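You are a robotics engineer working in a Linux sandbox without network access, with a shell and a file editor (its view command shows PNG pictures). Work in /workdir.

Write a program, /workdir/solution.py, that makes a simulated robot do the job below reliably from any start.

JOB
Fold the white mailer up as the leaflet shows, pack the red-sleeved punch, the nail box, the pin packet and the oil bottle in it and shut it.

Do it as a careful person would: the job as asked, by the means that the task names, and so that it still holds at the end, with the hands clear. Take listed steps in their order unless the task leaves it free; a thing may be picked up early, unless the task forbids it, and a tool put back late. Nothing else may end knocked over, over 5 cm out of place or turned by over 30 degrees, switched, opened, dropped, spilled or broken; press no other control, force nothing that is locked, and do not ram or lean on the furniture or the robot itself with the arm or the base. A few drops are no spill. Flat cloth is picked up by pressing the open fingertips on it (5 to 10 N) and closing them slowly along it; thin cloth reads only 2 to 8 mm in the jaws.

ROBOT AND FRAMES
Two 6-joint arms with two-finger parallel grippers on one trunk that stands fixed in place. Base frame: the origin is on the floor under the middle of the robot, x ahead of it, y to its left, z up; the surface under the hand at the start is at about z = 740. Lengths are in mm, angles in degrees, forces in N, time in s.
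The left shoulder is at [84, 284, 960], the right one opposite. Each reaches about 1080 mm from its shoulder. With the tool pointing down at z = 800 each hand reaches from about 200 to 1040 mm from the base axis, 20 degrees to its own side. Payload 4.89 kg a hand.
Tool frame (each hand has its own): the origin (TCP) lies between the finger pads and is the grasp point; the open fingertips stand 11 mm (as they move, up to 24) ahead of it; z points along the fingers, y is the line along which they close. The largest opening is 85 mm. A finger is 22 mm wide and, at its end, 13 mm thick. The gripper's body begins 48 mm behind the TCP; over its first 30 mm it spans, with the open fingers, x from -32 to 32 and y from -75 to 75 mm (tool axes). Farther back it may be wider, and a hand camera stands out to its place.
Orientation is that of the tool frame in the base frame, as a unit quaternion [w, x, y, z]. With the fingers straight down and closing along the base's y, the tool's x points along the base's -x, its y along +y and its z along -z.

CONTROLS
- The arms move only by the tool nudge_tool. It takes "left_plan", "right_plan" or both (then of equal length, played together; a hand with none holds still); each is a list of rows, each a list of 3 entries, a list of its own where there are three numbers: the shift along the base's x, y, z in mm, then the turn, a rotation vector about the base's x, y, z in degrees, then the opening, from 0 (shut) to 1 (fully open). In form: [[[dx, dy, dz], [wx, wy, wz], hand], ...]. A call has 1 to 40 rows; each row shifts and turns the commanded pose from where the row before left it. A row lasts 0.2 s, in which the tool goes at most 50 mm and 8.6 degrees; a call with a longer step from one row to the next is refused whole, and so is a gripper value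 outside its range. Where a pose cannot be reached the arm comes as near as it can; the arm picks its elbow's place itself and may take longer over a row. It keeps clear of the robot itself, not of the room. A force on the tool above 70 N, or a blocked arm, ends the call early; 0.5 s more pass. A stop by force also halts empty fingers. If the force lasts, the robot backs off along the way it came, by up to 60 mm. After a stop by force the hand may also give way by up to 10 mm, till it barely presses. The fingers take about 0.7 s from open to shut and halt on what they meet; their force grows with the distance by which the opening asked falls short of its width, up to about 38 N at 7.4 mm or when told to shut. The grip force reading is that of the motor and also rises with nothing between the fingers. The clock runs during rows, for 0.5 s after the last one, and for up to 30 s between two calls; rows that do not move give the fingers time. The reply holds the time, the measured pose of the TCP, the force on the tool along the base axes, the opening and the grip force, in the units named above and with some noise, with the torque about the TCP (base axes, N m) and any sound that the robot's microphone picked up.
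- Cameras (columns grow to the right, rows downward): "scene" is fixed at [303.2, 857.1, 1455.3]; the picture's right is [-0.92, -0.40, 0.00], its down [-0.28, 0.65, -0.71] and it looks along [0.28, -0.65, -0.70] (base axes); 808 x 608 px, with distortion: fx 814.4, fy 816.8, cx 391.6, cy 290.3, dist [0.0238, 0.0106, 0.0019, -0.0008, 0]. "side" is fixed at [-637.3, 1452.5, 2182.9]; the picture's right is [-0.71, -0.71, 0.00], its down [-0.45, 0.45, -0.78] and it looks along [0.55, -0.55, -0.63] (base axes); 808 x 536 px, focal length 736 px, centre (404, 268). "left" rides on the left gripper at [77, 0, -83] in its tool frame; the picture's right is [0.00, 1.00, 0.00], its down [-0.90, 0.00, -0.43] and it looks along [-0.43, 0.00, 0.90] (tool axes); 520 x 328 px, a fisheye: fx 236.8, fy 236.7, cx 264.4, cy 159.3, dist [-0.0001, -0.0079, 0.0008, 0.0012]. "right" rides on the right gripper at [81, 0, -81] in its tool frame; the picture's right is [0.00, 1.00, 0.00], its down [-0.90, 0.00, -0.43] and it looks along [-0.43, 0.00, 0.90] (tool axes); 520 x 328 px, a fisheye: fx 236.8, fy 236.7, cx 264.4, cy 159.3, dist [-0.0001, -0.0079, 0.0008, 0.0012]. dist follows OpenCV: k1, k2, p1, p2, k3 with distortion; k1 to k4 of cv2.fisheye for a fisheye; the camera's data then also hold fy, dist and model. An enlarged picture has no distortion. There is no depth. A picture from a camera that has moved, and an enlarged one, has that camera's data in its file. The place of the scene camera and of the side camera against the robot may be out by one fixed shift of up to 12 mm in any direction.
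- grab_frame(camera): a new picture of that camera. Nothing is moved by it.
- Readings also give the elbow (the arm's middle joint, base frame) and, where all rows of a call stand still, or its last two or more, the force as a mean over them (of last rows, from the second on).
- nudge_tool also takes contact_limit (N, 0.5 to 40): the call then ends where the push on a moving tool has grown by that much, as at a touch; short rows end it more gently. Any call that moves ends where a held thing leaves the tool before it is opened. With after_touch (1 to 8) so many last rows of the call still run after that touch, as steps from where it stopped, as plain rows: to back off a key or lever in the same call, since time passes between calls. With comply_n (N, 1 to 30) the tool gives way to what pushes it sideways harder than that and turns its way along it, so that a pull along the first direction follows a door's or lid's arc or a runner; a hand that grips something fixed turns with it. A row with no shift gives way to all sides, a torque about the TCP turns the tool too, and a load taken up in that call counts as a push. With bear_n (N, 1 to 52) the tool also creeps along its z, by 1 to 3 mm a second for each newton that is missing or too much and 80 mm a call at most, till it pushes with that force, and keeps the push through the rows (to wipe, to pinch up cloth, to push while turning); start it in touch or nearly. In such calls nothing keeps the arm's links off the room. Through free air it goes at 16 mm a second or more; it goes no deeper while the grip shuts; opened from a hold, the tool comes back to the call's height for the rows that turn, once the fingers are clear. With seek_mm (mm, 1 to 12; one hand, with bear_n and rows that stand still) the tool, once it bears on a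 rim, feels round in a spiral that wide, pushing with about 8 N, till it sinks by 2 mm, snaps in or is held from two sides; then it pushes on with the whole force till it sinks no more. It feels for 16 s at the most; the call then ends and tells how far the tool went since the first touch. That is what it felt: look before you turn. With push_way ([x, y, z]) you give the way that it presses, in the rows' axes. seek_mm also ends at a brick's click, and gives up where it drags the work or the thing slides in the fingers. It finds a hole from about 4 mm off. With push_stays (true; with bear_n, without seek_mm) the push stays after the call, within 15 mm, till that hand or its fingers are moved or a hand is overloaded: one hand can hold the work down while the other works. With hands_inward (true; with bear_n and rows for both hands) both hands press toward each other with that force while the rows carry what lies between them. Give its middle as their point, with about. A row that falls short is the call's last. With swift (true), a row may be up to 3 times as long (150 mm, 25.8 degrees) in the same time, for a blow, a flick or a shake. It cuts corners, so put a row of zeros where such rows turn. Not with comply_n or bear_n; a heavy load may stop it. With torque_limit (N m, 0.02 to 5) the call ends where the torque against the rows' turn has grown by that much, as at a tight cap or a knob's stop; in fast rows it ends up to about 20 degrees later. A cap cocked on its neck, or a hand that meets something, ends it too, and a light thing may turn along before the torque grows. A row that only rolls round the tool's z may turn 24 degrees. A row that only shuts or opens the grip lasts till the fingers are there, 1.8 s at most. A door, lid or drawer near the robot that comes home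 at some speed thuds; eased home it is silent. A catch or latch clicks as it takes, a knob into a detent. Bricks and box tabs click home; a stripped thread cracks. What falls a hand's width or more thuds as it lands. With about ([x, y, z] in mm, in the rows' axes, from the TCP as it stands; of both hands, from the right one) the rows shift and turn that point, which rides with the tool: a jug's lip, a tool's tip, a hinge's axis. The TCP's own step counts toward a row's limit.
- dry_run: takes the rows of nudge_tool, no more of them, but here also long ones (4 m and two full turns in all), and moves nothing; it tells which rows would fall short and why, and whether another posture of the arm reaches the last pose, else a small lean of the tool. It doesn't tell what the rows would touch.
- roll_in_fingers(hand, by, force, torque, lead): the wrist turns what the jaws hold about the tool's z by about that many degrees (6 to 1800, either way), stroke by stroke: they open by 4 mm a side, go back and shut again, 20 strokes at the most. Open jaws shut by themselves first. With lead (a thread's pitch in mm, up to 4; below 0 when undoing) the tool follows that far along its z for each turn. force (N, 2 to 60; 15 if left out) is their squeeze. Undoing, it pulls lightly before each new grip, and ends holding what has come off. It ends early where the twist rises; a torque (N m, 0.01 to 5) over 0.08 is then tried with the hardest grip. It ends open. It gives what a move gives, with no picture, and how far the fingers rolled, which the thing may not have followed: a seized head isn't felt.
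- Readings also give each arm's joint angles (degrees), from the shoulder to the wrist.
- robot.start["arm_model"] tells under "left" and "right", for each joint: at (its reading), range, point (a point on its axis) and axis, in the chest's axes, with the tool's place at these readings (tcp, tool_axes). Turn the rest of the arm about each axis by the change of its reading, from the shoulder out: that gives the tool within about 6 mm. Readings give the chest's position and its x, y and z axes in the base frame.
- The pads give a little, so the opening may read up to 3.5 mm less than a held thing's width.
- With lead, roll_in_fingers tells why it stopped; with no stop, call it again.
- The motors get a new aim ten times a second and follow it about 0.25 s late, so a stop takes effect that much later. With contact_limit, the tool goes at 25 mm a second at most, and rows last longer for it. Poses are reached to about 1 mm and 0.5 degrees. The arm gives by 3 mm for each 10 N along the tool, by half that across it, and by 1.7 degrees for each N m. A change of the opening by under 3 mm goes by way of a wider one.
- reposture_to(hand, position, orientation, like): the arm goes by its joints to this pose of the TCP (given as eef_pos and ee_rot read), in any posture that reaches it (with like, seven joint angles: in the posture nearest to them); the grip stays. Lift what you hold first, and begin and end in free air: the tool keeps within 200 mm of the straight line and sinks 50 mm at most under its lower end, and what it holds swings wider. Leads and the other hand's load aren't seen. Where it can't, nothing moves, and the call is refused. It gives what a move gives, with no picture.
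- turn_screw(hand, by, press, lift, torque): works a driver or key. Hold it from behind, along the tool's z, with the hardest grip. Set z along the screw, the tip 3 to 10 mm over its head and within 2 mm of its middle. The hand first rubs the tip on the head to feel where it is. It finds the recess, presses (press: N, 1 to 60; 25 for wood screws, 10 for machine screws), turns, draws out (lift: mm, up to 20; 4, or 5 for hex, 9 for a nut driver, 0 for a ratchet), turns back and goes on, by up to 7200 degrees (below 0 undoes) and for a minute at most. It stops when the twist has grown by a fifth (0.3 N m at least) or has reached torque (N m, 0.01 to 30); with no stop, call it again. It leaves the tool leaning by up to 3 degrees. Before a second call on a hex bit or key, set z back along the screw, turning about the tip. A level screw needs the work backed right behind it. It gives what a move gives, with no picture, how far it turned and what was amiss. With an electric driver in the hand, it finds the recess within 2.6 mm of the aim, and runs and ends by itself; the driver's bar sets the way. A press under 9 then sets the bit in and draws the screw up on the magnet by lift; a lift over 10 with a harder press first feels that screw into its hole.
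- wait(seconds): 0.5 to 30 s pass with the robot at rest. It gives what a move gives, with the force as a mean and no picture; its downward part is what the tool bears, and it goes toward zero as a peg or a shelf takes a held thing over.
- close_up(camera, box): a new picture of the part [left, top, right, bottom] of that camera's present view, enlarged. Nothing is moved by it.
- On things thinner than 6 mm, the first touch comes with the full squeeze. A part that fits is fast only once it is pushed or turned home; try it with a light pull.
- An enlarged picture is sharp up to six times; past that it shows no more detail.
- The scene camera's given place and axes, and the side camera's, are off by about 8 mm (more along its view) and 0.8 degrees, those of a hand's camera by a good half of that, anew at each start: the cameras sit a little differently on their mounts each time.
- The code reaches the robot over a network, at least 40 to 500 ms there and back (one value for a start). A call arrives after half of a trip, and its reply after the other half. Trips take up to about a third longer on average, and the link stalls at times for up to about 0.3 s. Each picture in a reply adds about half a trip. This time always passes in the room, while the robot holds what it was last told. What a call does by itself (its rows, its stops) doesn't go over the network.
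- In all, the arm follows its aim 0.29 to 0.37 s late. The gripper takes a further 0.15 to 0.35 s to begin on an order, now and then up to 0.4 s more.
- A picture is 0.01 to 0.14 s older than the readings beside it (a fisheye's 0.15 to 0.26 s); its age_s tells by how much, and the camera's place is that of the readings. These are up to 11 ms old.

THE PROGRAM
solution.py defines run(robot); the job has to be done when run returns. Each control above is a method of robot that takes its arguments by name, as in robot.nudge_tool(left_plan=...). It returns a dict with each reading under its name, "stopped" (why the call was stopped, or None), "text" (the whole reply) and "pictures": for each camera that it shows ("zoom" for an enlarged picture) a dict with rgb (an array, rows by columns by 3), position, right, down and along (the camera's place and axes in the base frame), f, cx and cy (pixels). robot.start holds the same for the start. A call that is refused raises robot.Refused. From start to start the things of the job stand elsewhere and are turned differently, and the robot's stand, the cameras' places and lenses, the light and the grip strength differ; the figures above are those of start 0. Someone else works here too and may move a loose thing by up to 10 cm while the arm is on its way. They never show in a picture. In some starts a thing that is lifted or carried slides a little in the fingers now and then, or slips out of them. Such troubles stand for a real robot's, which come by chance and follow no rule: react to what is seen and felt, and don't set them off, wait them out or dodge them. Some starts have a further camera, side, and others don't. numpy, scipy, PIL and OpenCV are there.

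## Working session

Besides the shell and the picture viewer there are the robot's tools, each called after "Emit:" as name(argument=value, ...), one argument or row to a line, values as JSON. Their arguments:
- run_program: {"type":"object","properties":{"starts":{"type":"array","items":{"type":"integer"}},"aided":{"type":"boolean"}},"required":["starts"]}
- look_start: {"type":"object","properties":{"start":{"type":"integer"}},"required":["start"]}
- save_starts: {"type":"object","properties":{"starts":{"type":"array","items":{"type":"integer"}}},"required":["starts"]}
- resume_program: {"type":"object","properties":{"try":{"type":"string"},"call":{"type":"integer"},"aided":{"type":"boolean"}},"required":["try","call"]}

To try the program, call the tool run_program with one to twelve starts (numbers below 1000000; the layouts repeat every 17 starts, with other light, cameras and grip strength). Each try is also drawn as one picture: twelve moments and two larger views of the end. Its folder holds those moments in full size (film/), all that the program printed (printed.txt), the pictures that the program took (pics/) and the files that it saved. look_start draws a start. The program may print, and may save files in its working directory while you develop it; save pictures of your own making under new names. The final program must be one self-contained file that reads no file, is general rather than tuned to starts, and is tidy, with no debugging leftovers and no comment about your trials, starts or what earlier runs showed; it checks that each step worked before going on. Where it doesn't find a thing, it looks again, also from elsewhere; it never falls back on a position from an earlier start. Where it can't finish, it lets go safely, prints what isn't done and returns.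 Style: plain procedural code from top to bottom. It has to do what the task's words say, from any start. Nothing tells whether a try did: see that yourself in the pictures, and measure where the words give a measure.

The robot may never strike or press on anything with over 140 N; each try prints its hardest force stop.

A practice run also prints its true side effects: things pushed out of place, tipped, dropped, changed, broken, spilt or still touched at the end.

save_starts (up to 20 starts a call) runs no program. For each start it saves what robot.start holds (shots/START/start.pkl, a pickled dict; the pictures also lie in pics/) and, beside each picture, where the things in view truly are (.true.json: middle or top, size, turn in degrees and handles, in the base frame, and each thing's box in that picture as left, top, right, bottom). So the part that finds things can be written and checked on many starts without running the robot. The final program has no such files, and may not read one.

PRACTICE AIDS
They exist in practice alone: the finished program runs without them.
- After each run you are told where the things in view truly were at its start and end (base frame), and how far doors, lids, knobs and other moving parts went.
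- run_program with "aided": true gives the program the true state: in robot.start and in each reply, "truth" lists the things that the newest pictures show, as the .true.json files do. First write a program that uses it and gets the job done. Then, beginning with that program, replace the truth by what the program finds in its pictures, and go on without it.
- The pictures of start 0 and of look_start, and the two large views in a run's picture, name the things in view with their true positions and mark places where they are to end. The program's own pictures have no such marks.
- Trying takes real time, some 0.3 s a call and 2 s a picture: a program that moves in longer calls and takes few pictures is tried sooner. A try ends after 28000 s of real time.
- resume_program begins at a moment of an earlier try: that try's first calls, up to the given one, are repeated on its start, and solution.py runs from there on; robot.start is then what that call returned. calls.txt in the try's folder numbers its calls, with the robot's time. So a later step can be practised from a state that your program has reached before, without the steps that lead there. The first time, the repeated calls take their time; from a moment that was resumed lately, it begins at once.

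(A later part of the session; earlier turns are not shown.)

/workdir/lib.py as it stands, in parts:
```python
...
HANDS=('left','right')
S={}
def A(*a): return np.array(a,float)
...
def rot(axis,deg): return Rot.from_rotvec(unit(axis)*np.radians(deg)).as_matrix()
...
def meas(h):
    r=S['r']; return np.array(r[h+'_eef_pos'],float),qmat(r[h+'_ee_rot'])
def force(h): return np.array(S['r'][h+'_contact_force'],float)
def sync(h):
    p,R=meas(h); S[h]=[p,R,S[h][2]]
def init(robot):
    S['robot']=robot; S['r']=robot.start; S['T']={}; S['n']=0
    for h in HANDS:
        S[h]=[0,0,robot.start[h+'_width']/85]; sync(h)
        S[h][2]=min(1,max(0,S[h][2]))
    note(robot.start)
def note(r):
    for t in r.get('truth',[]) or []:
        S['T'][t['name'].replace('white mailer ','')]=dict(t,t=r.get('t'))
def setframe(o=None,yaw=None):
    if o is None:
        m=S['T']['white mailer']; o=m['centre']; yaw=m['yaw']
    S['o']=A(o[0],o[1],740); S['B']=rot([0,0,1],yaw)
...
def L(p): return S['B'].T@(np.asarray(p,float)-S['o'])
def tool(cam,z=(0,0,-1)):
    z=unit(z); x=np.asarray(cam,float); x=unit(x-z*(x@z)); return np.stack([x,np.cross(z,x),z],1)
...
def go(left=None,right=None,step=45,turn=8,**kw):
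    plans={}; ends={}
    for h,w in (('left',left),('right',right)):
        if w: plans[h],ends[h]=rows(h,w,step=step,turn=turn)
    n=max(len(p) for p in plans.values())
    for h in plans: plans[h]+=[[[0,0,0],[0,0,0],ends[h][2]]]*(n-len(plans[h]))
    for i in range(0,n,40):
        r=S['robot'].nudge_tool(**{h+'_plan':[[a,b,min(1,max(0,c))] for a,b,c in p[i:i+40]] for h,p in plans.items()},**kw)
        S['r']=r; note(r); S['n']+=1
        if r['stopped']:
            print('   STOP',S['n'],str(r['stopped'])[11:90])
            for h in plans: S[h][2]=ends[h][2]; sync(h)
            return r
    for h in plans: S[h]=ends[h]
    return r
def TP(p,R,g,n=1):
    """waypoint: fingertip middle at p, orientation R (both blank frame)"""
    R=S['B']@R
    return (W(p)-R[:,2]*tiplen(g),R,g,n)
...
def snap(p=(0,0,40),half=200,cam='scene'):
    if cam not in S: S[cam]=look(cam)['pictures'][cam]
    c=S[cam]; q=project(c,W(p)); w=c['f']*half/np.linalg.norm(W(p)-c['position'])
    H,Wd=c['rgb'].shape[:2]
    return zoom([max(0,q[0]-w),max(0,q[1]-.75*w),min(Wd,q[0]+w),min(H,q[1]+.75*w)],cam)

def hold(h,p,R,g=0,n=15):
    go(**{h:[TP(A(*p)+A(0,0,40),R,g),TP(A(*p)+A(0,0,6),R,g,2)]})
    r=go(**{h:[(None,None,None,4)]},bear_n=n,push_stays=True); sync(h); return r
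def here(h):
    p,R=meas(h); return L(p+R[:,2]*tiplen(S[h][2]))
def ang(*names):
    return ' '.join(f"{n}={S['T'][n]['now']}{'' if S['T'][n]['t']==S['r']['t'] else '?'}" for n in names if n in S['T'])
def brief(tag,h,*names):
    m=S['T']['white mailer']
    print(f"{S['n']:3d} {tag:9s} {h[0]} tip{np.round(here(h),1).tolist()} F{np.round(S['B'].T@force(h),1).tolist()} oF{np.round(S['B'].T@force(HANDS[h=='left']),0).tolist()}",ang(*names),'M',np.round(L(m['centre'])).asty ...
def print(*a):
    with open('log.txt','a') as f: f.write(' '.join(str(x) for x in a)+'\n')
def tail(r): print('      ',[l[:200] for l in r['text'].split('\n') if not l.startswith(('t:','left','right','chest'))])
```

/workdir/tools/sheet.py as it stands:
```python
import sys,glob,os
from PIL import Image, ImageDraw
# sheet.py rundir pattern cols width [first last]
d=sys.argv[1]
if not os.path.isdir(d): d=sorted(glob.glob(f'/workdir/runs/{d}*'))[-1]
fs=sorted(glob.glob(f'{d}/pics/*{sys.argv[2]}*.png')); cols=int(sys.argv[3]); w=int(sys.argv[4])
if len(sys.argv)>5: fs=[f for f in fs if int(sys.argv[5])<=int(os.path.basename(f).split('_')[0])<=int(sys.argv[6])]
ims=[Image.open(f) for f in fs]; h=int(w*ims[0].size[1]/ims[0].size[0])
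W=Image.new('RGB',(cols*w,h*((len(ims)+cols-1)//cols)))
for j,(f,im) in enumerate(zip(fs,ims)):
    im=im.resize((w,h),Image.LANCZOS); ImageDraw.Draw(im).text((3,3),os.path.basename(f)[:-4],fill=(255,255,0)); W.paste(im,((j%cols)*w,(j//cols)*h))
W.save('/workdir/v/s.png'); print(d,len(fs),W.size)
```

Emit:
run_program(
  starts=[4],
  aided=true,
)

```text
start 4: the program ran to its end; ended at 111 s after 31 calls; force stops 0; side effects: set box is still touched; picture: runs/005_start4/film.png
truly, at the start (base frame, mm): white mailer middle [575.0, -139.0, 741.0], turned -86.0 degrees; red-sleeved punch middle [576.0, -459.0, 762.0], turned -48.0 degrees; white mailer inside top [579.0, -139.0, 743.0], turned -86.0 degrees; nail box middle [560.0, 330.0, 751.0], turned -100.0 degrees; pin packet middle [723.0, 122.0, 749.0], turned 125.0 degrees; oil bottle middle [718.0, 273.0, 749.0], turned 101.0 degrees; white mailer right front ear middle [497.0, -277.0, 741.0], turned to -0.0 degrees (shut 90.0, open 0.0); white mailer front wall middle [486.0, -146.0, 741.0], turned to 0.0 degrees (shut 90.0, open 0.0); white mailer right outer wall middle [586.0, -278.0, 741.0], turned to -0.0 degrees (shut 90.0, open 0.0); white mailer right wall top middle [589.0, -312.0, 741.0], turned to 0.0 degrees (shut 90.0, open 0.0); white mailer right inner wall middle [591.0, -345.0, 741.0], turned to 0.0 degrees (shut 90.0, open 0.0); white mailer right back ear middle [673.0, -263.0, 741.0], turned to 0.0 degrees (shut 90.0, open 0.0); white mailer left inner wall middle [559.0, 66.0, 741.0], turned to 0.0 degrees (shut 90.0, open 0.0); white mailer back wall middle [665.0, -132.0, 741.0], turned to -0.0 degrees (shut 90.0, open 0.0); white mailer left front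 ear middle [477.0, -16.0, 741.0], turned to -0.0 degrees (shut 90.0, open 0.0); white mailer left wall top middle [562.0, 33.0, 741.0], turned to 0.0 degrees (shut 90.0, open 0.0)
truly, at the end (base frame, mm): white mailer middle [580.0, -139.0, 741.0], turned -87.0 degrees; red-sleeved punch middle [576.0, -459.0, 762.0], turned -48.0 degrees; white mailer inside top [584.0, -138.0, 743.0], turned -87.0 degrees; nail box middle [560.0, 330.0, 751.0], turned -100.0 degrees; pin packet middle [723.0, 122.0, 749.0], turned 125.0 degrees; oil bottle middle [718.0, 273.0, 749.0], turned 101.0 degrees; white mailer front wall middle [491.0, -143.0, 742.0], turned to 0.0 degrees (shut 90.0, open 0.0); white mailer right outer wall middle [587.0, -277.0, 742.0], turned to 0.1 degrees (shut 90.0, open 0.0); white mailer right back ear middle [674.0, -266.0, 742.0], turned to 0.0 degrees (shut 90.0, open 0.0); white mailer left front ear middle [486.0, -11.0, 742.0], turned to 0.0 degrees (shut 90.0, open 0.0); white mailer back wall middle [670.0, -134.0, 741.0], turned to 0.0 degrees (shut 90.0, open 0.0); white mailer right wall top middle [588.0, -311.0, 742.0], turned to -0.0 degrees (shut 90.0, open 0.0); white mailer right front ear middle [498.0, -273.0, 742.0], turned to 0.0 degrees (shut 90.0, open 0.0); white mailer right inner wall middle [590.0, -344.0, 742.0], turned to -0.0 degrees (shut 90.0, open 0.0); white mailer left outer wall middle [574.0, 0.0, 742.0], turned to 0.0 degrees (shut 90.0, open 0.0); white mailer right lid wing middle [764.0, -250.0, 741.0], turned to 0.0 degrees (shut 90.0, open 0.0)
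truly, parts that move: white mailer right front ear turns from 90 (shut) to 0 (open) degrees: -0 at the start, -0 to -0 on the way, 0 at the end; white mailer front wall turns from 90 (shut) to 0 (open) degrees: 0 at the start, 0 to 0 on the way, 0 at the end; white mailer right outer wall turns from 90 (shut) to 0 (open) degrees: -0 at the start, -0 to -0 on the way, 0 at the end; white mailer right wall top turns from 90 (shut) to 0 (open) degrees: 0 at the start, 0 to 0 on the way, 0 at the end; white mailer right inner wall turns from 90 (shut) to 0 (open) degrees: 0 at the start, 0 to 0 on the way, 0 at the end; white mailer right back ear turns from 90 (shut) to 0 (open) degrees: 0 at the start, 0 to 0 on the way, 0 at the end; white mailer left inner wall turns from 90 (shut) to 0 (open) degrees: 0 at the start, 0 to 0 on the way, 0 at the end; white mailer back wall turns from 90 (shut) to 0 (open) degrees: -0 at the start, -0 to -0 on the way, 0 at the end
```

```bash
cd /workdir; ./lg
```

```text
/workdir/runs/005_start4 06:39
  2 held      r tip[69.7, 22.1, 2.5] F[0.6, -7.0, 24.2] oF[-0.0, -0.0, 0.0]  M [0, 0, 1] -86.0 0
   STOP 4 row 8 (left hand): the force on the tool changed by as much as was asked; the c
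  4 table     l tip[-49.3, -140.0, 0.1] F[-0.1, 0.2, -0.3] oF[1.0, -6.0, 25.0] front wall=0.0 M [0, 0, 1] -85.0 0
   STOP 6 row 10 (left hand): the force on the tool changed by as much as was asked; the 
  6 edge      l tip[-50.4, -131.7, -0.2] F[0.4, 0.8, 0.6] oF[-0.0, -4.0, 25.0] front wall=0.0 M [0, 0, 1] -86.0 0
       []
  7 push      l tip[-52.0, -129.1, 1.4] F[-1.6, -6.1, 0.8] oF[2.0, -4.0, 26.0] front wall=0.0 M [0, 2, 1] -86.0 0
       []
  8 up        l tip[-50.3, -128.3, 1.2] F[-3.2, -5.8, -0.6] oF[-1.0, -2.0, 25.0] front wall=1.4 M [0, 3, 1] -86.0 0
       []
  9 up        l tip[-51.0, -125.5, 5.8] F[-1.2, -5.0, -1.8] oF[-1.0, -2.0, 23.0] front wall=3.9 M [0, 4, 1] -87.0 0
       []
 10 up        l tip[-51.5, -125.1, 7.9] F[-2.2, -7.0, -1.9] oF[-0.0, 0.0, 24.0] front wall=6.3 M [0, 4, 1] -87.0 0
       []
 11 up        l tip[-50.7, -124.1, 9.4] F[-2.5, -5.7, -2.2] oF[1.0, -1.0, 26.0] front wall=7.7 M [0, 5, 1] -87.0 0
 14 to40      l tip[-50.6, -102.1, 32.6] F[0.7, 0.1, 0.4] oF[0.0, 1.0, 26.0] front wall=0.0 M [0, 5, 1] -87.0 0
 15 released  l tip[-48.3, -122.1, 8.0] F[-0.8, 0.4, -1.2] oF[0.0, -0.0, 26.0] front wall=0.0 M [0, 5, 1] -87.0 0
 16 later     l tip[-48.4, -122.1, 8.0] F[1.6, -0.0, 0.9] oF[-0.0, -1.0, 25.0] front wall=0.0 M [0, 5, 1] -87.0 0
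 17 to60      l tip[-49.3, -89.5, 41.9] F[-0.3, 0.9, -0.4] oF[0.0, -0.0, 26.0] front wall=0.0 M [0, 5, 1] -87.0 0
 18 released  l tip[-49.4, -121.0, 9.3] F[1.0, 0.5, -0.6] oF[-0.0, 1.0, 26.0] front wall=0.0 M [0, 5, 1] -87.0 0
 19 later     l tip[-49.4, -121.1, 9.3] F[0.3, 0.1, 0.2] oF[1.0, 0.0, 26.0] front wall=0.0 M [0, 5, 1] -87.0 0
 20 to90      l tip[-48.7, -68.1, 47.6] F[-0.7, -0.2, 0.0] oF[1.0, 1.0, 26.0] front wall=0.0 M [0, 5, 1] -87.0 0
 21 released  l tip[-48.6, -121.9, 8.3] F[0.3, -0.7, 0.0] oF[1.0, -1.0, 27.0] front wall=0.0 M [0, 5, 1] -87.0 0
 22 later     l tip[-48.7, -121.9, 8.4] F[-0.1, -0.3, -0.4] oF[0.0, -0.0, 26.0] front wall=0.0 M [0, 5, 1] -87.0 0
 23 to110     l tip[-50.1, -50.7, 45.3] F[0.2, -0.2, -0.1] oF[1.0, 1.0, 26.0] front wall=0.0 M [0, 5, 1] -87.0 0
 24 released  l tip[-48.8, -121.5, 8.2] F[0.2, 0.3, -0.6] oF[0.0, 1.0, 25.0] front wall=0.0 M [0, 5, 1] -87.0 0
 25 later     l tip[-48.9, -121.5, 8.2] F[0.3, -0.5, 0.2] oF[0.0, -1.0, 25.0] front wall=0.0 M [0, 5, 1] -87.0 0
 26 to130     l tip[-49.0, -38.2, 37.5] F[-0.2, -0.3, 0.3] oF[0.0, 1.0, 26.0] front wall=0.0 M [0, 5, 1] -87.0 0
 27 released  l tip[-48.8, -120.5, 8.8] F[-1.1, -0.8, -0.4] oF[0.0, -1.0, 26.0] front wall=0.0 M [0, 5, 1] -87.0 0
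 28 later     l tip[-48.9, -120.6, 8.7] F[-0.1, 0.7, 0.7] oF[1.0, 1.0, 26.0] front wall=0.0 M [0, 5, 1] -87.0 0
 29 later     l tip[-48.9, -120.5, 8.7] F[0.3, 0.4, 0.2] oF[-0.0, -1.0, 26.0] front wall=0.0 M [0, 5, 1] -87.0 0
```

```bash
cd /workdir; cat > e/e2.py <<'EOF'
def run(robot):
    init(robot); setframe()
    D=tool((0,-1,0)); FW='front wall'
    go(right=[TP((70,25,20),D,0),(None,None,None,5)])
    r=hold('right',(70,25,3),D,n=25); brief('held','right')
    h='left'; u=-50
    go(left=[TP((u,-140,120),D,0),TP((u,-140,8),D,0)])
    go(left=[TP((u,-140,-5),D,0,10)],contact_limit=3); brief('table',h,FW)
    z0=here(h)[2]+0.3
    go(left=[TP((u,-140,z0),D,0)])
    go(left=[TP((u,-120,z0),D,0,16)],contact_limit=4); brief('edge',h,FW)
    way=(S['B']@A(0,1,0)).tolist()
    r=go(left=[(None,None,None,5)],bear_n=12,push_way=way,push_stays=True); tail(r); brief('push',h,FW)
    def F(v,z,t,n=1):
        R=rot((1,0,0),t)@D
        return TP(A(u,v,z)+11*R[:,0],R,0,n)
    v0=here(h)[1]+11; z0=here(h)[2]
    r=go(left=[F(v0+1.5,z0+6,3,2),F(v0+4,z0+12,8,1),F(v0+8,z0+18,15,1),F(v0+13,z0+21,22,1),F(v0+20,z0+22,30,1)]); brief('up',h,FW)
    snap()
    def arc2(a,r=48):
        t=min(30,max(-20,75-a))
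        a=np.radians(a); return F(-59-r*np.cos(a)-1.5*np.sin(a),r*np.sin(a)+1.5-1.5*np.cos(a),t)
    for top in (40,60,90,110,130):
        go(left=[arc2(a) for a in range(30,top+1,10)]+[(None,None,None,8)]); brief(f'to{top}',h,FW)
        for b in range(top-10,max(19,top-61),-10):
            go(left=[arc2(b),(None,None,None,5)]); brief(f' back{b}',h,FW)
        go(left=[arc2(a) for a in range(b,19,-10)]+[arc2(15)]); brief('released',h,FW)
        go(left=[(None,None,None,20)]); brief('later',h,FW)
    note(robot.wait(seconds=30)); go(left=[(None,None,None,2)]); brief('later',h,FW)
    note(robot.wait(seconds=30)); go(left=[(None,None,None,2)]); brief('later',h,FW)
    snap()
EOF
./mk e/e2.py
```

```text
(no output)
```

Emit:
run_program(
  starts=[4],
  aided=true,
)

```text
start 4: the program ran to its end; ended at 179 s after 55 calls; force stops 0; side effects: set box is still touched; picture: runs/006_start4/film.png
truly, at the start (base frame, mm): white mailer middle [575.0, -139.0, 741.0], turned -86.0 degrees; red-sleeved punch middle [576.0, -459.0, 762.0], turned -48.0 degrees; white mailer inside top [579.0, -139.0, 743.0], turned -86.0 degrees; nail box middle [560.0, 330.0, 751.0], turned -100.0 degrees; pin packet middle [723.0, 122.0, 749.0], turned 125.0 degrees; oil bottle middle [718.0, 273.0, 749.0], turned 101.0 degrees; white mailer right front ear middle [497.0, -277.0, 741.0], turned to -0.0 degrees (shut 90.0, open 0.0); white mailer front wall middle [486.0, -146.0, 741.0], turned to 0.0 degrees (shut 90.0, open 0.0); white mailer right outer wall middle [586.0, -278.0, 741.0], turned to -0.0 degrees (shut 90.0, open 0.0); white mailer right wall top middle [589.0, -312.0, 741.0], turned to 0.0 degrees (shut 90.0, open 0.0); white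 mailer right inner wall middle [591.0, -345.0, 741.0], turned to 0.0 degrees (shut 90.0, open 0.0); white mailer right back ear middle [673.0, -263.0, 741.0], turned to 0.0 degrees (shut 90.0, open 0.0); white mailer left inner wall middle [559.0, 66.0, 741.0], turned to 0.0 degrees (shut 90.0, open 0.0); white mailer back wall middle [665.0, -132.0, 741.0], turned to -0.0 degrees (shut 90.0, open 0.0); white mailer left front ear middle [477.0, -16.0, 741.0], turned to -0.0 degrees (shut 90.0, open 0.0); white mailer left wall top middle [562.0, 33.0, 741.0], turned to 0.0 degrees (shut 90.0, open 0.0)
truly, at the end (base frame, mm): white mailer middle [589.0, -138.0, 741.0], turned -91.0 degrees; red-sleeved punch middle [576.0, -459.0, 762.0], turned -48.0 degrees; white mailer inside top [593.0, -138.0, 743.0], turned -91.0 degrees; nail box middle [560.0, 330.0, 751.0], turned -100.0 degrees; pin packet middle [723.0, 122.0, 749.0], turned 125.0 degrees; oil bottle middle [718.0, 273.0, 749.0], turned 101.0 degrees; white mailer front wall middle [500.0, -136.0, 742.0], turned to 0.3 degrees (shut 90.0, open 0.0); white mailer right outer wall middle [585.0, -277.0, 742.0], turned to 0.1 degrees (shut 90.0, open 0.0); white mailer right back ear middle [674.0, -271.0, 742.0], turned to 0.1 degrees (shut 90.0, open 0.0); white mailer back wall middle [678.0, -140.0, 741.0], turned to 0.0 degrees (shut 90.0, open 0.0); white mailer left front ear middle [504.0, -5.0, 742.0], turned to -0.0 degrees (shut 90.0, open 0.0); white mailer right wall top middle [585.0, -311.0, 742.0], turned to -0.0 degrees (shut 90.0, open 0.0); white mailer right front ear middle [497.0, -267.0, 742.0], turned to 0.0 degrees (shut 90.0, open 0.0); white mailer right inner wall middle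 [584.0, -344.0, 742.0], turned to -0.0 degrees (shut 90.0, open 0.0); white mailer left outer wall middle [592.0, 1.0, 742.0], turned to 0.0 degrees (shut 90.0, open 0.0); white mailer right lid wing middle [764.0, -262.0, 741.0], turned to 0.0 degrees (shut 90.0, open 0.0)
truly, parts that move: white mailer right front ear turns from 90 (shut) to 0 (open) degrees: -0 at the start, -0 to -0 on the way, 0 at the end; white mailer front wall turns from 90 (shut) to 0 (open) degrees: 0 at the start, 0 to 0 on the way, 0 at the end; white mailer right outer wall turns from 90 (shut) to 0 (open) degrees: -0 at the start, -0 to -0 on the way, 0 at the end; white mailer right wall top turns from 90 (shut) to 0 (open) degrees: 0 at the start, 0 to 0 on the way, 0 at the end; white mailer right inner wall turns from 90 (shut) to 0 (open) degrees: 0 at the start, 0 to 0 on the way, 0 at the end; white mailer right back ear turns from 90 (shut) to 0 (open) degrees: 0 at the start, 0 to 0 on the way, 0 at the end; white mailer left inner wall turns from 90 (shut) to 0 (open) degrees: 0 at the start, 0 to 0 on the way, 0 at the end; white mailer back wall turns from 90 (shut) to 0 (open) degrees: -0 at the start, -0 to -0 on the way, 0 at the end
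```

```bash
cd /workdir; ./lg
```

```text
/workdir/runs/006_start4 06:47
  3 held      r tip[70.9, 23.8, 2.2] F[1.7, -5.8, 24.6] oF[0.0, -0.0, -0.0]  M [0, 0, 1] -86.0 0
   STOP 5 row 9 (left hand): the force on the tool changed by as much as was asked; the c
  5 table     l tip[-50.0, -139.8, 1.4] F[0.7, 0.4, 0.5] oF[1.0, -6.0, 25.0] front wall=0.0 M [0, 0, 1] -85.0 0
   STOP 7 row 2 (left hand): the force on the tool changed by as much as was asked; the c
  7 edge      l tip[-50.1, -140.1, 1.6] F[-1.0, -0.1, 1.0] oF[1.0, -5.0, 24.0] front wall=0.0 M [0, 0, 1] -85.0 0
       []
  8 push      l tip[-49.0, -128.5, 0.4] F[-1.4, -7.4, 3.2] oF[1.0, -2.0, 24.0] front wall=0.0 M [0, 2, 1] -86.0 0
  9 up        l tip[-49.6, -91.2, 16.1] F[0.7, -0.3, -0.5] oF[2.0, 5.0, 24.0] front wall=0.4 M [1, 15, 1] -91.0 0
 12 to40      l tip[-49.1, -92.2, 22.6] F[-0.5, 0.2, 1.4] oF[2.0, 4.0, 25.0] front wall=0.4 M [1, 15, 1] -91.0 0
 13  back30   l tip[-49.4, -95.8, 14.7] F[0.1, -0.6, -0.5] oF[2.0, 4.0, 24.0] front wall=0.4 M [1, 15, 1] -91.0 0
 14  back20   l tip[-49.8, -99.1, 7.3] F[-0.7, 0.1, 1.0] oF[2.0, 4.0, 24.0] front wall=0.4 M [1, 15, 1] -91.0 0
 15 released  l tip[-50.1, -99.4, 3.9] F[-1.3, -0.3, 3.4] oF[2.0, 4.0, 25.0] front wall=0.4 M [1, 15, 1] -91.0 0
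 16 later     l tip[-50.0, -99.4, 3.9] F[-0.3, -0.1, 2.4] oF[1.0, 3.0, 24.0] front wall=0.4 M [0, 14, 1] -91.0 0
 17 to60      l tip[-49.2, -80.3, 37.9] F[0.0, 0.1, -0.3] oF[2.0, 4.0, 24.0] front wall=0.4 M [0, 14, 1] -91.0 0
 18  back50   l tip[-48.0, -86.1, 29.7] F[-0.3, -0.2, -0.8] oF[2.0, 4.0, 25.0] front wall=0.4 M [0, 14, 1] -91.0 0
 19  back40   l tip[-49.4, -91.0, 25.2] F[-0.3, -0.9, -0.3] oF[2.0, 3.0, 24.0] front wall=0.4 M [0, 14, 1] -91.0 0
 20  back30   l tip[-48.5, -95.5, 16.5] F[0.8, -0.6, 0.5] oF[1.0, 3.0, 24.0] front wall=0.4 M [0, 14, 1] -91.0 0
 21  back20   l tip[-50.2, -99.9, 7.9] F[0.0, 0.4, 0.2] oF[1.0, 3.0, 24.0] front wall=0.4 M [0, 14, 1] -91.0 0
 22 released  l tip[-49.5, -100.5, 5.2] F[0.2, 0.8, 0.6] oF[1.0, 4.0, 25.0] front wall=0.4 M [0, 14, 1] -91.0 0
 23 later     l tip[-49.5, -100.5, 5.2] F[0.5, -0.0, 1.3] oF[1.0, 2.0, 25.0] front wall=0.4 M [0, 14, 1] -91.0 0
 24 to90      l tip[-48.7, -57.6, 50.7] F[0.5, 0.5, -1.0] oF[1.0, 3.0, 24.0] front wall=0.4 M [0, 14, 1] -91.0 0
 25  back80   l tip[-47.8, -65.7, 47.8] F[-0.2, 0.7, 0.1] oF[0.0, 2.0, 24.0] front wall=0.4 M [0, 14, 1] -91.0 0
 26  back70   l tip[-49.7, -74.4, 43.4] F[-0.7, 0.3, 0.1] oF[2.0, 3.0, 25.0] front wall=0.4 M [0, 14, 1] -91.0 0
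 27  back60   l tip[-49.6, -81.4, 37.1] F[0.1, 0.4, -0.5] oF[1.0, 3.0, 25.0] front wall=0.4 M [0, 14, 1] -91.0 0
 28  back50   l tip[-49.7, -85.6, 31.0] F[-0.1, -0.2, -0.6] oF[1.0, 2.0, 25.0] front wall=0.4 M [0, 14, 1] -91.0 0
 29  back40   l tip[-48.1, -91.9, 22.9] F[0.8, 0.2, 0.1] oF[1.0, 3.0, 25.0] front wall=0.4 M [0, 14, 1] -91.0 0
 30  back30   l tip[-48.1, -95.0, 15.8] F[0.4, 0.6, 0.2] oF[2.0, 3.0, 25.0] front wall=0.4 M [0, 14, 1] -91.0 0
 31 released  l tip[-48.5, -100.2, 4.9] F[1.0, 1.8, 3.2] oF[2.0, 1.0, 25.0] front wall=0.4 M [0, 14, 1] -91.0 0
 32 later     l tip[-48.6, -100.3, 4.9] F[-0.1, 0.6, 2.2] oF[1.0, 4.0, 24.0] front wall=0.4 M [0, 14, 1] -91.0 0
 33 to110     l tip[-49.5, -38.8, 48.5] F[0.8, 0.3, -0.1] oF[0.0, 1.0, 24.0] front wall=0.4 M [0, 14, 1] -91.0 0
 34  back100  l tip[-49.1, -47.1, 49.9] F[-0.5, -0.3, 0.1] oF[1.0, 3.0, 24.0] front wall=0.4 M [0, 14, 1] -91.0 0
 35  back90   l tip[-49.4, -56.0, 50.7] F[-0.3, -0.4, -0.5] oF[1.0, 3.0, 25.0] front wall=0.4 M [0, 14, 1] -91.0 0
 36  back80   l tip[-49.4, -66.9, 48.3] F[0.4, -0.6, 0.4] oF[1.0, 3.0, 25.0] front wall=0.4 M [0, 14, 1] -91.0 0
 37  back70   l tip[-49.5, -72.2, 43.8] F[0.4, 0.3, 0.3] oF[1.0, 2.0, 25.0] front wall=0.4 M [0, 14, 1] -91.0 0
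 38  back60   l tip[-50.6, -80.4, 38.1] F[-0.2, -0.8, -1.1] oF[1.0, 3.0, 25.0] front wall=0.4 M [0, 14, 1] -91.0 0
 39  back50   l tip[-48.8, -84.9, 31.9] F[0.4, -0.8, 0.1] oF[2.0, 3.0, 24.0] front wall=0.4 M [0, 14, 1] -91.0 0
 40 released  l tip[-49.3, -100.2, 5.5] F[-0.7, 1.1, 3.8] oF[1.0, 2.0, 25.0] front wall=0.4 M [0, 14, 1] -91.0 0
 41 later     l tip[-49.4, -100.1, 5.5] F[0.3, 0.2, 3.1] oF[1.0, 2.0, 24.0] front wall=0.4 M [0, 14, 1] -91.0 0
 42 to130     l tip[-47.8, -24.5, 42.8] F[0.6, -0.3, -0.4] oF[1.0, 3.0, 25.0] front wall=0.4 M [0, 14, 1] -91.0 0
 43  back120  l tip[-48.9, -31.6, 43.6] F[-0.9, 0.3, 0.3] oF[1.0, 3.0, 25.0] front wall=0.4 M [0, 14, 1] -91.0 0
 44  back110  l tip[-48.7, -39.6, 48.7] F[0.5, -0.3, 0.5] oF[2.0, 2.0, 24.0] front wall=0.4 M [0, 14, 1] -91.0 0
 45  back100  l tip[-49.6, -47.5, 50.0] F[0.2, 0.1, 0.1] oF[1.0, 2.0, 25.0] front wall=0.4 M [0, 14, 1] -91.0 0
 46  back90   l tip[-48.8, -56.4, 51.4] F[0.7, -0.6, 0.3] oF[1.0, 3.0, 25.0] front wall=0.4 M [0, 14, 1] -91.0 0
 47  back80   l tip[-49.6, -65.4, 48.6] F[-0.7, -1.2, -0.4] oF[1.0, 2.0, 25.0] front wall=0.4 M [0, 14, 1] -91.0 0
 48  back70   l tip[-49.4, -75.3, 43.1] F[0.9, -0.3, 0.1] oF[1.0, 2.0, 25.0] front wall=0.4 M [0, 14, 1] -91.0 0
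 49 released  l tip[-50.3, -100.9, 5.3] F[-0.8, -1.5, 1.6] oF[1.0, 2.0, 24.0] front wall=0.4 M [0, 14, 1] -91.0 0
 50 later     l tip[-50.2, -100.5, 5.3] F[0.8, -1.6, 2.2] oF[1.0, 2.0, 25.0] front wall=0.4 M [0, 14, 1] -91.0 0
 51 later     l tip[-50.2, -100.5, 5.3] F[-0.0, -0.4, 1.4] oF[0.0, 3.0, 25.0] front wall=0.4 M [0, 14, 1] -91.0 0
 52 later     l tip[-50.2, -100.4, 5.3] F[-0.3, -0.2, 2.1] oF[1.0, 1.0, 25.0] front wall=0.3 M [0, 14, 1] -91.0 0
```

```bash
cd /workdir; python3 - <<'EOF'
s=open('lib.py').read()
s=s.replace("""print(f"{S['n']:3d} {tag:9s} {h[0]} tip{np.round(here(h),1).tolist()} F{np.round(S['B'].T@force(h),1).tolist()} oF{np.round(S['B'].T@force(HANDS[h=='left']),0).tolist()}",ang(*names),'M',np.round(L(m['centre'])).astype(int).tolist(),m['yaw'],m['tilt'])""",
"""f=lambda v,d=1:','.join(f'{x:.{d}f}' for x in v)
    print(f"{S['n']} {tag} {h[0]} tip {f(here(h))} F {f(S['B'].T@force(h))} oF {f(S['B'].T@force(HANDS[h=='left']),0)}",ang(*names),'M',f(L(m['centre']),0),int(m['yaw']),m['tilt'])""")
s=s.replace("""f"{n}={S['T']""","""f"{''.join(w[0] for w in n.split())}={S['T']""")
s=s.replace("str(r['stopped'])[11:90]","str(r['stopped'])[11:60]")
open('lib.py','w').write(s)
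EOF
cat > e/e2.py <<'EOF'
def run(robot):
    init(robot); setframe()
    D=tool((0,-1,0)); FW='front wall'
    u=-30
    DR=rot((1,0,0),-20)@tool((1,0,0))
    go(right=[TP((u,20,100),DR,0),TP((u,20,20),DR,0),(None,None,None,5)])
    go(right=[TP((u,20,10),DR,0)])
    go(right=[(None,None,None,6)],bear_n=25,push_stays=True,push_way=[0,0,-1]); brief('held','right')
    h='left'
    go(left=[TP((u,-140,120),D,0),TP((u,-140,8),D,0),(None,None,None,3)])
    go(left=[TP((u,-140,-5),D,0,10)],contact_limit=5); brief('table',h,FW)
    go(left=[TP((u,-136,0.8),D,0),(None,None,None,2)]); brief('near',h,FW)
    way=(S['B']@A(0,1,0)).tolist()
    r=go(left=[(None,None,None,8)],bear_n=10,push_way=way,push_stays=True); brief('push',h,FW)
    def F(v,z,t,n=1):
        R=rot((1,0,0),t)@D
        return TP(A(u,v,z)+11*R[:,0],R,0,n)
    sync(h); u=here(h)[0]
    v0=here(h)[1]+11; z0=here(h)[2]
    for k in range(1,4):
        r=go(left=[F(v0,z0+6*k,12*k,3)],bear_n=10,push_way=way,push_stays=True); brief('up',h,FW)
    snap(); sync(h)
    if S['T'][FW]['now']<8: return
    def arc2(a,r=48):
        t=min(36,max(-10,80-a))
        a=np.radians(a); return F(-59-r*np.cos(a)-1.5*np.sin(a),r*np.sin(a)+1.5-1.5*np.cos(a),t)
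    go(left=[arc2(25,56),arc2(35,52)]); brief('on',h,FW)
    if S['T'][FW]['now']<20: return
    for top in (60,90,110,130):
        go(left=[arc2(a) for a in range(40,top+1,10)]+[(None,None,None,8)]); brief(f'to{top}',h,FW)
        for b in (top-10,top-30):
            go(left=[arc2(b),(None,None,None,8)]); brief(f' back{b}',h,FW)
        go(left=[arc2(a) for a in range(b,29,-10)]+[arc2(25)]); brief('released',h,FW)
        go(left=[(None,None,None,20)]); brief('later',h,FW)
    note(robot.wait(seconds=30)); go(left=[(None,None,None,2)]); brief('later',h,FW)
    note(robot.wait(seconds=30)); go(left=[(None,None,None,2)]); brief('later',h,FW)
    snap()
EOF
./mk e/e2.py
```

```text
(no output)
```

Emit:
run_program(
  starts=[4],
  aided=true,
)

```text
start 4: the program ran to its end; ended at 23 s after 13 calls; force stops 0; side effects: set box is still touched; picture: runs/007_start4/film.png
truly, at the start (base frame, mm): white mailer middle [575.0, -139.0, 741.0], turned -86.0 degrees; red-sleeved punch middle [576.0, -459.0, 762.0], turned -48.0 degrees; white mailer inside top [579.0, -139.0, 743.0], turned -86.0 degrees; nail box middle [560.0, 330.0, 751.0], turned -100.0 degrees; pin packet middle [723.0, 122.0, 749.0], turned 125.0 degrees; oil bottle middle [718.0, 273.0, 749.0], turned 101.0 degrees; white mailer right front ear middle [497.0, -277.0, 741.0], turned to -0.0 degrees (shut 90.0, open 0.0); white mailer front wall middle [486.0, -146.0, 741.0], turned to 0.0 degrees (shut 90.0, open 0.0); white mailer right outer wall middle [586.0, -278.0, 741.0], turned to -0.0 degrees (shut 90.0, open 0.0); white mailer right wall top middle [589.0, -312.0, 741.0], turned to 0.0 degrees (shut 90.0, open 0.0); white mailer right inner wall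 middle [591.0, -345.0, 741.0], turned to 0.0 degrees (shut 90.0, open 0.0); white mailer right back ear middle [673.0, -263.0, 741.0], turned to 0.0 degrees (shut 90.0, open 0.0); white mailer left inner wall middle [559.0, 66.0, 741.0], turned to 0.0 degrees (shut 90.0, open 0.0); white mailer back wall middle [665.0, -132.0, 741.0], turned to -0.0 degrees (shut 90.0, open 0.0); white mailer left front ear middle [477.0, -16.0, 741.0], turned to -0.0 degrees (shut 90.0, open 0.0); white mailer left wall top middle [562.0, 33.0, 741.0], turned to 0.0 degrees (shut 90.0, open 0.0)
truly, at the end (base frame, mm): white mailer middle [581.0, -138.0, 741.0], turned -86.0 degrees; red-sleeved punch middle [576.0, -459.0, 762.0], turned -48.0 degrees; white mailer inside top [585.0, -138.0, 743.0], turned -86.0 degrees; nail box middle [560.0, 330.0, 751.0], turned -100.0 degrees; pin packet middle [723.0, 122.0, 749.0], turned 125.0 degrees; oil bottle middle [718.0, 273.0, 749.0], turned 101.0 degrees; white mailer front wall middle [492.0, -145.0, 745.0], turned to 7.3 degrees (shut 90.0, open 0.0); white mailer back wall middle [670.0, -132.0, 742.0], turned to 0.1 degrees (shut 90.0, open 0.0); white mailer left front ear middle [483.0, -14.0, 745.0], turned to 0.0 degrees (shut 90.0, open 0.0); white mailer left outer wall middle [570.0, 0.0, 742.0], turned to 0.7 degrees (shut 90.0, open 0.0); white mailer left back ear middle [659.0, -1.0, 742.0], turned to 0.6 degrees (shut 90.0, open 0.0); white mailer left wall top middle [568.0, 34.0, 742.0], turned to -0.0 degrees (shut 90.0, open 0.0); white mailer lid middle [758.0, -125.0, 742.0], turned to -0.1 degrees (shut 90.0, open 0.0); white mailer right outer wall middle [591.0, -277.0, 742.0], turned to 0.1 degrees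 (shut 90.0, open 0.0); white mailer right front ear middle [503.0, -276.0, 745.0], turned to 0.0 degrees (shut 90.0, open 0.0); white mailer right back ear middle [679.0, -263.0, 742.0], turned to 0.0 degrees (shut 90.0, open 0.0)
truly, parts that move: white mailer right front ear turns from 90 (shut) to 0 (open) degrees: -0 at the start, -0 to -0 on the way, -0 at the end; white mailer front wall turns from 90 (shut) to 0 (open) degrees: 0 at the start, 0 to 0 on the way, 0 at the end; white mailer right outer wall turns from 90 (shut) to 0 (open) degrees: -0 at the start, -0 to -0 on the way, 0 at the end; white mailer right wall top turns from 90 (shut) to 0 (open) degrees: 0 at the start, 0 to 0 on the way, 0 at the end; white mailer right inner wall turns from 90 (shut) to 0 (open) degrees: 0 at the start, 0 to 0 on the way, 0 at the end; white mailer right back ear turns from 90 (shut) to 0 (open) degrees: 0 at the start, 0 to 0 on the way, 0 at the end; white mailer left inner wall turns from 90 (shut) to 0 (open) degrees: 0 at the start, 0 to 0 on the way, 0 at the end; white mailer back wall turns from 90 (shut) to 0 (open) degrees: -0 at the start, -0 to -0 on the way, 0 at the end
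```

```bash
cd /workdir; ./lg
```

```text
/workdir/runs/007_start4 06:49
3 held r tip -28.1,17.5,2.9 F 2.7,-6.6,25.7 oF 0,-0,-0  M 0,0,1 -86 0
   STOP 5 row 8 (left hand): the force on the tool changed 
5 table l tip -29.6,-140.6,0.2 F -0.0,-0.4,0.5 oF 2,-6,26 fw=0.0 M 0,0,1 -86 0
6 near l tip -30.2,-135.4,-0.0 F -1.2,-0.6,3.8 oF 2,-6,26 fw=0.0 M 0,0,1 -86 0
7 push l tip -30.5,-131.0,1.3 F 0.1,-8.2,3.9 oF 1,-3,26 fw=-0.0 M 0,1,1 -85 0
8 up l tip -30.1,-126.4,1.9 F -1.5,-10.5,1.8 oF 1,1,23 fw=4.1 M 0,3,1 -86 0
9 up l tip -29.8,-124.7,6.4 F 0.1,-10.5,-1.2 oF 2,2,25 fw=9.1 M 0,4,1 -86 0
10 up l tip -29.9,-122.0,9.6 F 0.1,-10.1,-3.0 oF 2,3,24 fw=14.2 M 0,5,1 -86 0
13 on l tip -31.6,-108.8,25.4 F 0.8,-0.3,0.3 oF 2,3,26 fw=7.3 M -1,6,1 -86 0
```

```bash
cd /workdir; python3 - <<'EOF'
s=open('e/e2.py').read()
a=s.index("    for k in range(1,4):"); b=s.index("    for top in")
s=s[:a]+'''    r=go(left=[F(v0,z0+18,35,8),F(v0,z0+30,35,5)],bear_n=8,push_way=way,push_stays=True); brief('up',h,FW)
    snap(); sync(h)
    if S['T'][FW]['now']<15: return
    setframe()
    def arc2(a,r=45):
        t=min(35,max(-10,80-a))
        a=np.radians(a); return F(-59-r*np.cos(a)-1.5*np.sin(a),r*np.sin(a)+1.5-1.5*np.cos(a),t)
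    go(left=[arc2(40)+(),(None,None,None,3)],step=4); brief('on',h,FW)
    if S['T'][FW]['now']<30: return
'''+s[b:]
open('e/e2.py','w').write(s)
EOF
./mk e/e2.py
```

```text
(no output)
```

Emit:
run_program(
  starts=[4],
  aided=true,
)

```text
start 4: the program ran to its end; ended at 21 s after 10 calls; force stops 0; side effects: set box is still touched; picture: runs/008_start4/film.png
truly, at the start (base frame, mm): white mailer middle [575.0, -139.0, 741.0], turned -86.0 degrees; red-sleeved punch middle [576.0, -459.0, 762.0], turned -48.0 degrees; white mailer inside top [579.0, -139.0, 743.0], turned -86.0 degrees; nail box middle [560.0, 330.0, 751.0], turned -100.0 degrees; pin packet middle [723.0, 122.0, 749.0], turned 125.0 degrees; oil bottle middle [718.0, 273.0, 749.0], turned 101.0 degrees; white mailer right front ear middle [497.0, -277.0, 741.0], turned to -0.0 degrees (shut 90.0, open 0.0); white mailer front wall middle [486.0, -146.0, 741.0], turned to 0.0 degrees (shut 90.0, open 0.0); white mailer right outer wall middle [586.0, -278.0, 741.0], turned to -0.0 degrees (shut 90.0, open 0.0); white mailer right wall top middle [589.0, -312.0, 741.0], turned to 0.0 degrees (shut 90.0, open 0.0); white mailer right inner wall middle [591.0, -345.0, 741.0], turned to 0.0 degrees (shut 90.0, open 0.0); white mailer right back ear middle [673.0, -263.0, 741.0], turned to 0.0 degrees (shut 90.0, open 0.0); white mailer left inner wall middle [559.0, 66.0, 741.0], turned to 0.0 degrees (shut 90.0, open 0.0); white mailer back wall middle [665.0, -132.0, 741.0], turned to -0.0 degrees (shut 90.0, open 0.0); white mailer left front ear middle [477.0, -16.0, 741.0], turned to -0.0 degrees (shut 90.0, open 0.0); white mailer left wall top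 middle [562.0, 33.0, 741.0], turned to 0.0 degrees (shut 90.0, open 0.0)
truly, at the end (base frame, mm): white mailer middle [580.0, -139.0, 741.0], turned -85.0 degrees; red-sleeved punch middle [576.0, -459.0, 762.0], turned -48.0 degrees; white mailer inside top [584.0, -138.0, 743.0], turned -85.0 degrees; nail box middle [560.0, 330.0, 751.0], turned -100.0 degrees; pin packet middle [723.0, 122.0, 749.0], turned 125.0 degrees; oil bottle middle [718.0, 273.0, 749.0], turned 101.0 degrees; white mailer front wall middle [491.0, -146.0, 742.0], turned to 0.4 degrees (shut 90.0, open 0.0); white mailer back wall middle [669.0, -131.0, 742.0], turned to 0.1 degrees (shut 90.0, open 0.0); white mailer left outer wall middle [569.0, 0.0, 742.0], turned to 0.5 degrees (shut 90.0, open 0.0); white mailer left front ear middle [481.0, -15.0, 742.0], turned to 0.0 degrees (shut 90.0, open 0.0); white mailer left back ear middle [657.0, -1.0, 742.0], turned to 0.0 degrees (shut 90.0, open 0.0); white mailer left wall top middle [566.0, 34.0, 742.0], turned to -0.0 degrees (shut 90.0, open 0.0); white mailer lid middle [757.0, -124.0, 742.0], turned to -0.0 degrees (shut 90.0, open 0.0); white mailer right outer wall middle [591.0, -277.0, 742.0], turned to 0.2 degrees (shut 90.0, open 0.0); white mailer right front ear middle [503.0, -276.0, 742.0], turned to 0.0 degrees (shut 90.0, open 0.0); white mailer right back ear middle [678.0, -262.0, 742.0], turned to 0.0 degrees (shut 90.0, open 0.0)
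truly, parts that move: white mailer right front ear turns from 90 (shut) to 0 (open) degrees: -0 at the start, -0 to -0 on the way, -0 at the end; white mailer front wall turns from 90 (shut) to 0 (open) degrees: 0 at the start, 0 to 0 on the way, 0 at the end; white mailer right outer wall turns from 90 (shut) to 0 (open) degrees: -0 at the start, -0 to -0 on the way, 0 at the end; white mailer right wall top turns from 90 (shut) to 0 (open) degrees: 0 at the start, 0 to 0 on the way, 0 at the end; white mailer right inner wall turns from 90 (shut) to 0 (open) degrees: 0 at the start, 0 to 0 on the way, 0 at the end; white mailer right back ear turns from 90 (shut) to 0 (open) degrees: 0 at the start, 0 to 0 on the way, 0 at the end; white mailer left inner wall turns from 90 (shut) to 0 (open) degrees: 0 at the start, 0 to 0 on the way, 0 at the end; white mailer back wall turns from 90 (shut) to 0 (open) degrees: -0 at the start, -0 to -0 on the way, 0 at the end
```

```bash
cd /workdir; ./lg
```

```text
/workdir/runs/008_start4 06:51
3 held r tip -28.2,17.8,2.9 F 3.3,-3.7,24.5 oF 0,-0,-0  M 0,0,1 -86 0
   STOP 5 row 9 (left hand): the force on the tool changed 
5 table l tip -29.7,-140.9,0.1 F -0.0,-0.4,0.5 oF 3,-4,25 fw=0.0 M 0,0,1 -86 0
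6 near l tip -30.0,-135.0,0.4 F -0.7,0.5,1.4 oF 2,-4,25 fw=0.0 M 0,0,1 -86 0
7 push l tip -30.9,-130.5,1.4 F -0.7,-9.8,1.7 oF 2,-1,25 fw=0.0 M 0,2,1 -86 0
8 up l tip -30.7,-114.6,24.4 F 0.4,-0.7,-0.1 oF 2,3,25 fw=0.4 M 0,5,1 -85 0
```

```bash
cd /workdir; cat > e/e3.py <<'EOF'
def run(robot):
    init(robot); setframe((560,170,740),-90)
    h='left'; D=tool((0,-1,0))
    def probe(R,g,tag,low):
        go(left=[TP((0,0,low+12),R,g,3),TP((0,0,low+3),R,g),(None,None,None,2)])
        go(left=[(None,None,None,12)],bear_n=4,push_way=[0,0,-1],push_stays=True)
        p,Q=meas(h); print(tag,'tip z %.1f'%here(h)[2],'sharp %.1f'%low,'F',force(h),'w',S['r']['left_width'],'rot err',np.round(np.degrees(Rot.from_matrix(Q@(S['B']@R).T).as_rotvec()),1))
        sync(h); go(left=[TP((0,0,low+25),R,g)])
    go(left=[TP((0,0,60),D,0,4)])
    for t in (0,10,20,35,50): probe(rot((1,0,0),-t)@D,0,f'closed side {t}',11*np.sin(np.radians(t)))
    go(left=[TP((0,0,60),D,0,4)])
    for t in (10,20,35,50): probe(rot((0,1,0),-t)@D,0,f'closed back {t}',13*np.sin(np.radians(t)))
    go(left=[TP((0,0,60),D,.6,4)])
    for t in (0,10,20,35,50): probe(rot((0,1,0),-t)@D,.6,f'open back {t}',(25.5+13)*np.sin(np.radians(t)))
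    go(left=[TP((0,0,160),D,.6,4)])
    c=robot.start['pictures']['scene']
    S['scene']=c
    p=c['position']+c['along']*420
    p[2]=min(p[2],1330); print(p)
    for x,g in ((1,.5),(1,0),(0,0)):
        R=tool(-c['along'] if x==0 else c['along'],z=c['down']) if x else tool(c['right'],z=c['down'])
        r=robot.reposture_to(hand='left',position=p.tolist(),orientation=np.roll(Rot.from_matrix(tool(-c['along'] if x else c['right'],z=c['down'])).as_quat(),1).tolist()); S['r']=r; sync(h)
        go(left=[(None,None,g,5)])
        snap(L(meas(h)[0]-20*c['down']),75)
EOF
./mk e/e3.py
```

```text
(no output)
```

Emit:
run_program(
  starts=[4],
  aided=true,
)

```text
start 4: the program ran to its end; ended at 104 s after 55 calls; force stops 0; side effects: none; picture: runs/009_start4/film.png
truly, at the start (base frame, mm): white mailer middle [575.0, -139.0, 741.0], turned -86.0 degrees; red-sleeved punch middle [576.0, -459.0, 762.0], turned -48.0 degrees; white mailer inside top [579.0, -139.0, 743.0], turned -86.0 degrees; nail box middle [560.0, 330.0, 751.0], turned -100.0 degrees; pin packet middle [723.0, 122.0, 749.0], turned 125.0 degrees; oil bottle middle [718.0, 273.0, 749.0], turned 101.0 degrees; white mailer right front ear middle [497.0, -277.0, 741.0], turned to -0.0 degrees (shut 90.0, open 0.0); white mailer front wall middle [486.0, -146.0, 741.0], turned to 0.0 degrees (shut 90.0, open 0.0); white mailer right outer wall middle [586.0, -278.0, 741.0], turned to -0.0 degrees (shut 90.0, open 0.0); white mailer right wall top middle [589.0, -312.0, 741.0], turned to 0.0 degrees (shut 90.0, open 0.0); white mailer right inner wall middle [591.0, -345.0, 741.0], turned to 0.0 degrees (shut 90.0, open 0.0); white mailer right back ear middle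 [673.0, -263.0, 741.0], turned to 0.0 degrees (shut 90.0, open 0.0); white mailer left inner wall middle [559.0, 66.0, 741.0], turned to 0.0 degrees (shut 90.0, open 0.0); white mailer back wall middle [665.0, -132.0, 741.0], turned to -0.0 degrees (shut 90.0, open 0.0); white mailer left front ear middle [477.0, -16.0, 741.0], turned to -0.0 degrees (shut 90.0, open 0.0); white mailer left wall top middle [562.0, 33.0, 741.0], turned to 0.0 degrees (shut 90.0, open 0.0)
truly, at the end (base frame, mm): white mailer middle [575.0, -139.0, 741.0], turned -86.0 degrees; red-sleeved punch middle [576.0, -459.0, 762.0], turned -48.0 degrees; white mailer inside top [579.0, -139.0, 743.0], turned -86.0 degrees; nail box middle [560.0, 330.0, 751.0], turned -100.0 degrees; pin packet middle [723.0, 122.0, 749.0], turned 125.0 degrees; oil bottle middle [718.0, 273.0, 749.0], turned 101.0 degrees; white mailer right front ear middle [497.0, -277.0, 741.0], turned to -0.0 degrees (shut 90.0, open 0.0); white mailer front wall middle [486.0, -146.0, 741.0], turned to 0.0 degrees (shut 90.0, open 0.0); white mailer right outer wall middle [586.0, -278.0, 741.0], turned to -0.0 degrees (shut 90.0, open 0.0); white mailer right wall top middle [589.0, -312.0, 741.0], turned to 0.0 degrees (shut 90.0, open 0.0); white mailer right inner wall middle [591.0, -345.0, 741.0], turned to 0.0 degrees (shut 90.0, open 0.0); white mailer right back ear middle [673.0, -263.0, 741.0], turned to 0.0 degrees (shut 90.0, open 0.0); white mailer back wall middle [665.0, -132.0, 741.0], turned to -0.0 degrees (shut 90.0, open 0.0); white mailer left front ear middle [477.0, -16.0, 741.0], turned to -0.0 degrees (shut 90.0, open 0.0); white mailer left outer wall middle [564.0, -1.0, 741.0], turned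 to -0.0 degrees (shut 90.0, open 0.0); punch rest middle [577.0, -458.0, 745.0], turned -48.0 degrees
truly, parts that move: white mailer right front ear turns from 90 (shut) to 0 (open) degrees: -0 at the start, -0 to -0 on the way, -0 at the end; white mailer front wall turns from 90 (shut) to 0 (open) degrees: 0 at the start, 0 to 0 on the way, 0 at the end; white mailer right outer wall turns from 90 (shut) to 0 (open) degrees: -0 at the start, -0 to -0 on the way, -0 at the end; white mailer right wall top turns from 90 (shut) to 0 (open) degrees: 0 at the start, 0 to 0 on the way, 0 at the end; white mailer right inner wall turns from 90 (shut) to 0 (open) degrees: 0 at the start, 0 to 0 on the way, 0 at the end; white mailer right back ear turns from 90 (shut) to 0 (open) degrees: 0 at the start, 0 to 0 on the way, 0 at the end; white mailer left inner wall turns from 90 (shut) to 0 (open) degrees: 0 at the start, 0 to 0 on the way, 0 at the end; white mailer back wall turns from 90 (shut) to 0 (open) degrees: -0 at the start, -0 to -0 on the way, -0 at the end
```

```bash
cd /workdir; ./lg; python3 tools/sheet.py 009 zoom 3 660
```

```text
/workdir/runs/009_start4 06:55
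closed side 0 tip z -1.0 sharp 0.0 F [-0.8  0.1  6.2] w 0.0 rot err [ 0.  0. -0.]
closed side 10 tip z 2.5 sharp 1.9 F [-1.   0.6  5.6] w 0.0 rot err [-0.1 -0.1  0. ]
closed side 20 tip z 4.3 sharp 3.8 F [-2.   0.   3.3] w 0.0 rot err [0.2 0.  0.1]
closed side 35 tip z 6.9 sharp 6.3 F [-0.7 -0.3  5.2] w 0.0 rot err [-0.1  0.1 -0.1]
closed side 50 tip z 8.3 sharp 8.4 F [-0.6  0.8  2.9] w 0.0 rot err [-0.1 -0.   0. ]
closed back 10 tip z 0.9 sharp 2.3 F [-1.   0.7  5.8] w 0.0 rot err [-0.1  0.1 -0. ]
closed back 20 tip z 1.9 sharp 4.4 F [-0.6 -0.7  2.5] w 0.0 rot err [ 0.5  0.1 -0. ]
closed back 35 tip z 5.7 sharp 7.5 F [-0.8 -0.5  4.2] w 0.0 rot err [-0.2 -0.1 -0.1]
closed back 50 tip z 6.8 sharp 10.0 F [-1.6 -0.2  4.1] w 0.0 rot err [0.  0.  0.4]
open back 0 tip z 0.0 sharp 0.0 F [-0.9 -0.5  4.8] w 51.5 rot err [-0.1  0.1  0.1]
open back 10 tip z 4.3 sharp 6.7 F [-1.2  0.5  4.2] w 51.5 rot err [ 0.   0.1 -0. ]
open back 20 tip z 11.6 sharp 13.2 F [-0.5  0.9  5.6] w 51.8 rot err [ 0.1  0.  -0. ]
open back 35 tip z 20.0 sharp 22.1 F [-0.6  1.6  4. ] w 51.3 rot err [ 0.1 -0.3 -0. ]
open back 50 tip z 26.0 sharp 29.5 F [0.3 1.  3.9] w 51.6 rot err [-0.3 -0.  -0.1]
[ 735.008  411.872 1305.624]
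/workdir/runs/009_start4 3 (1980, 497)
```

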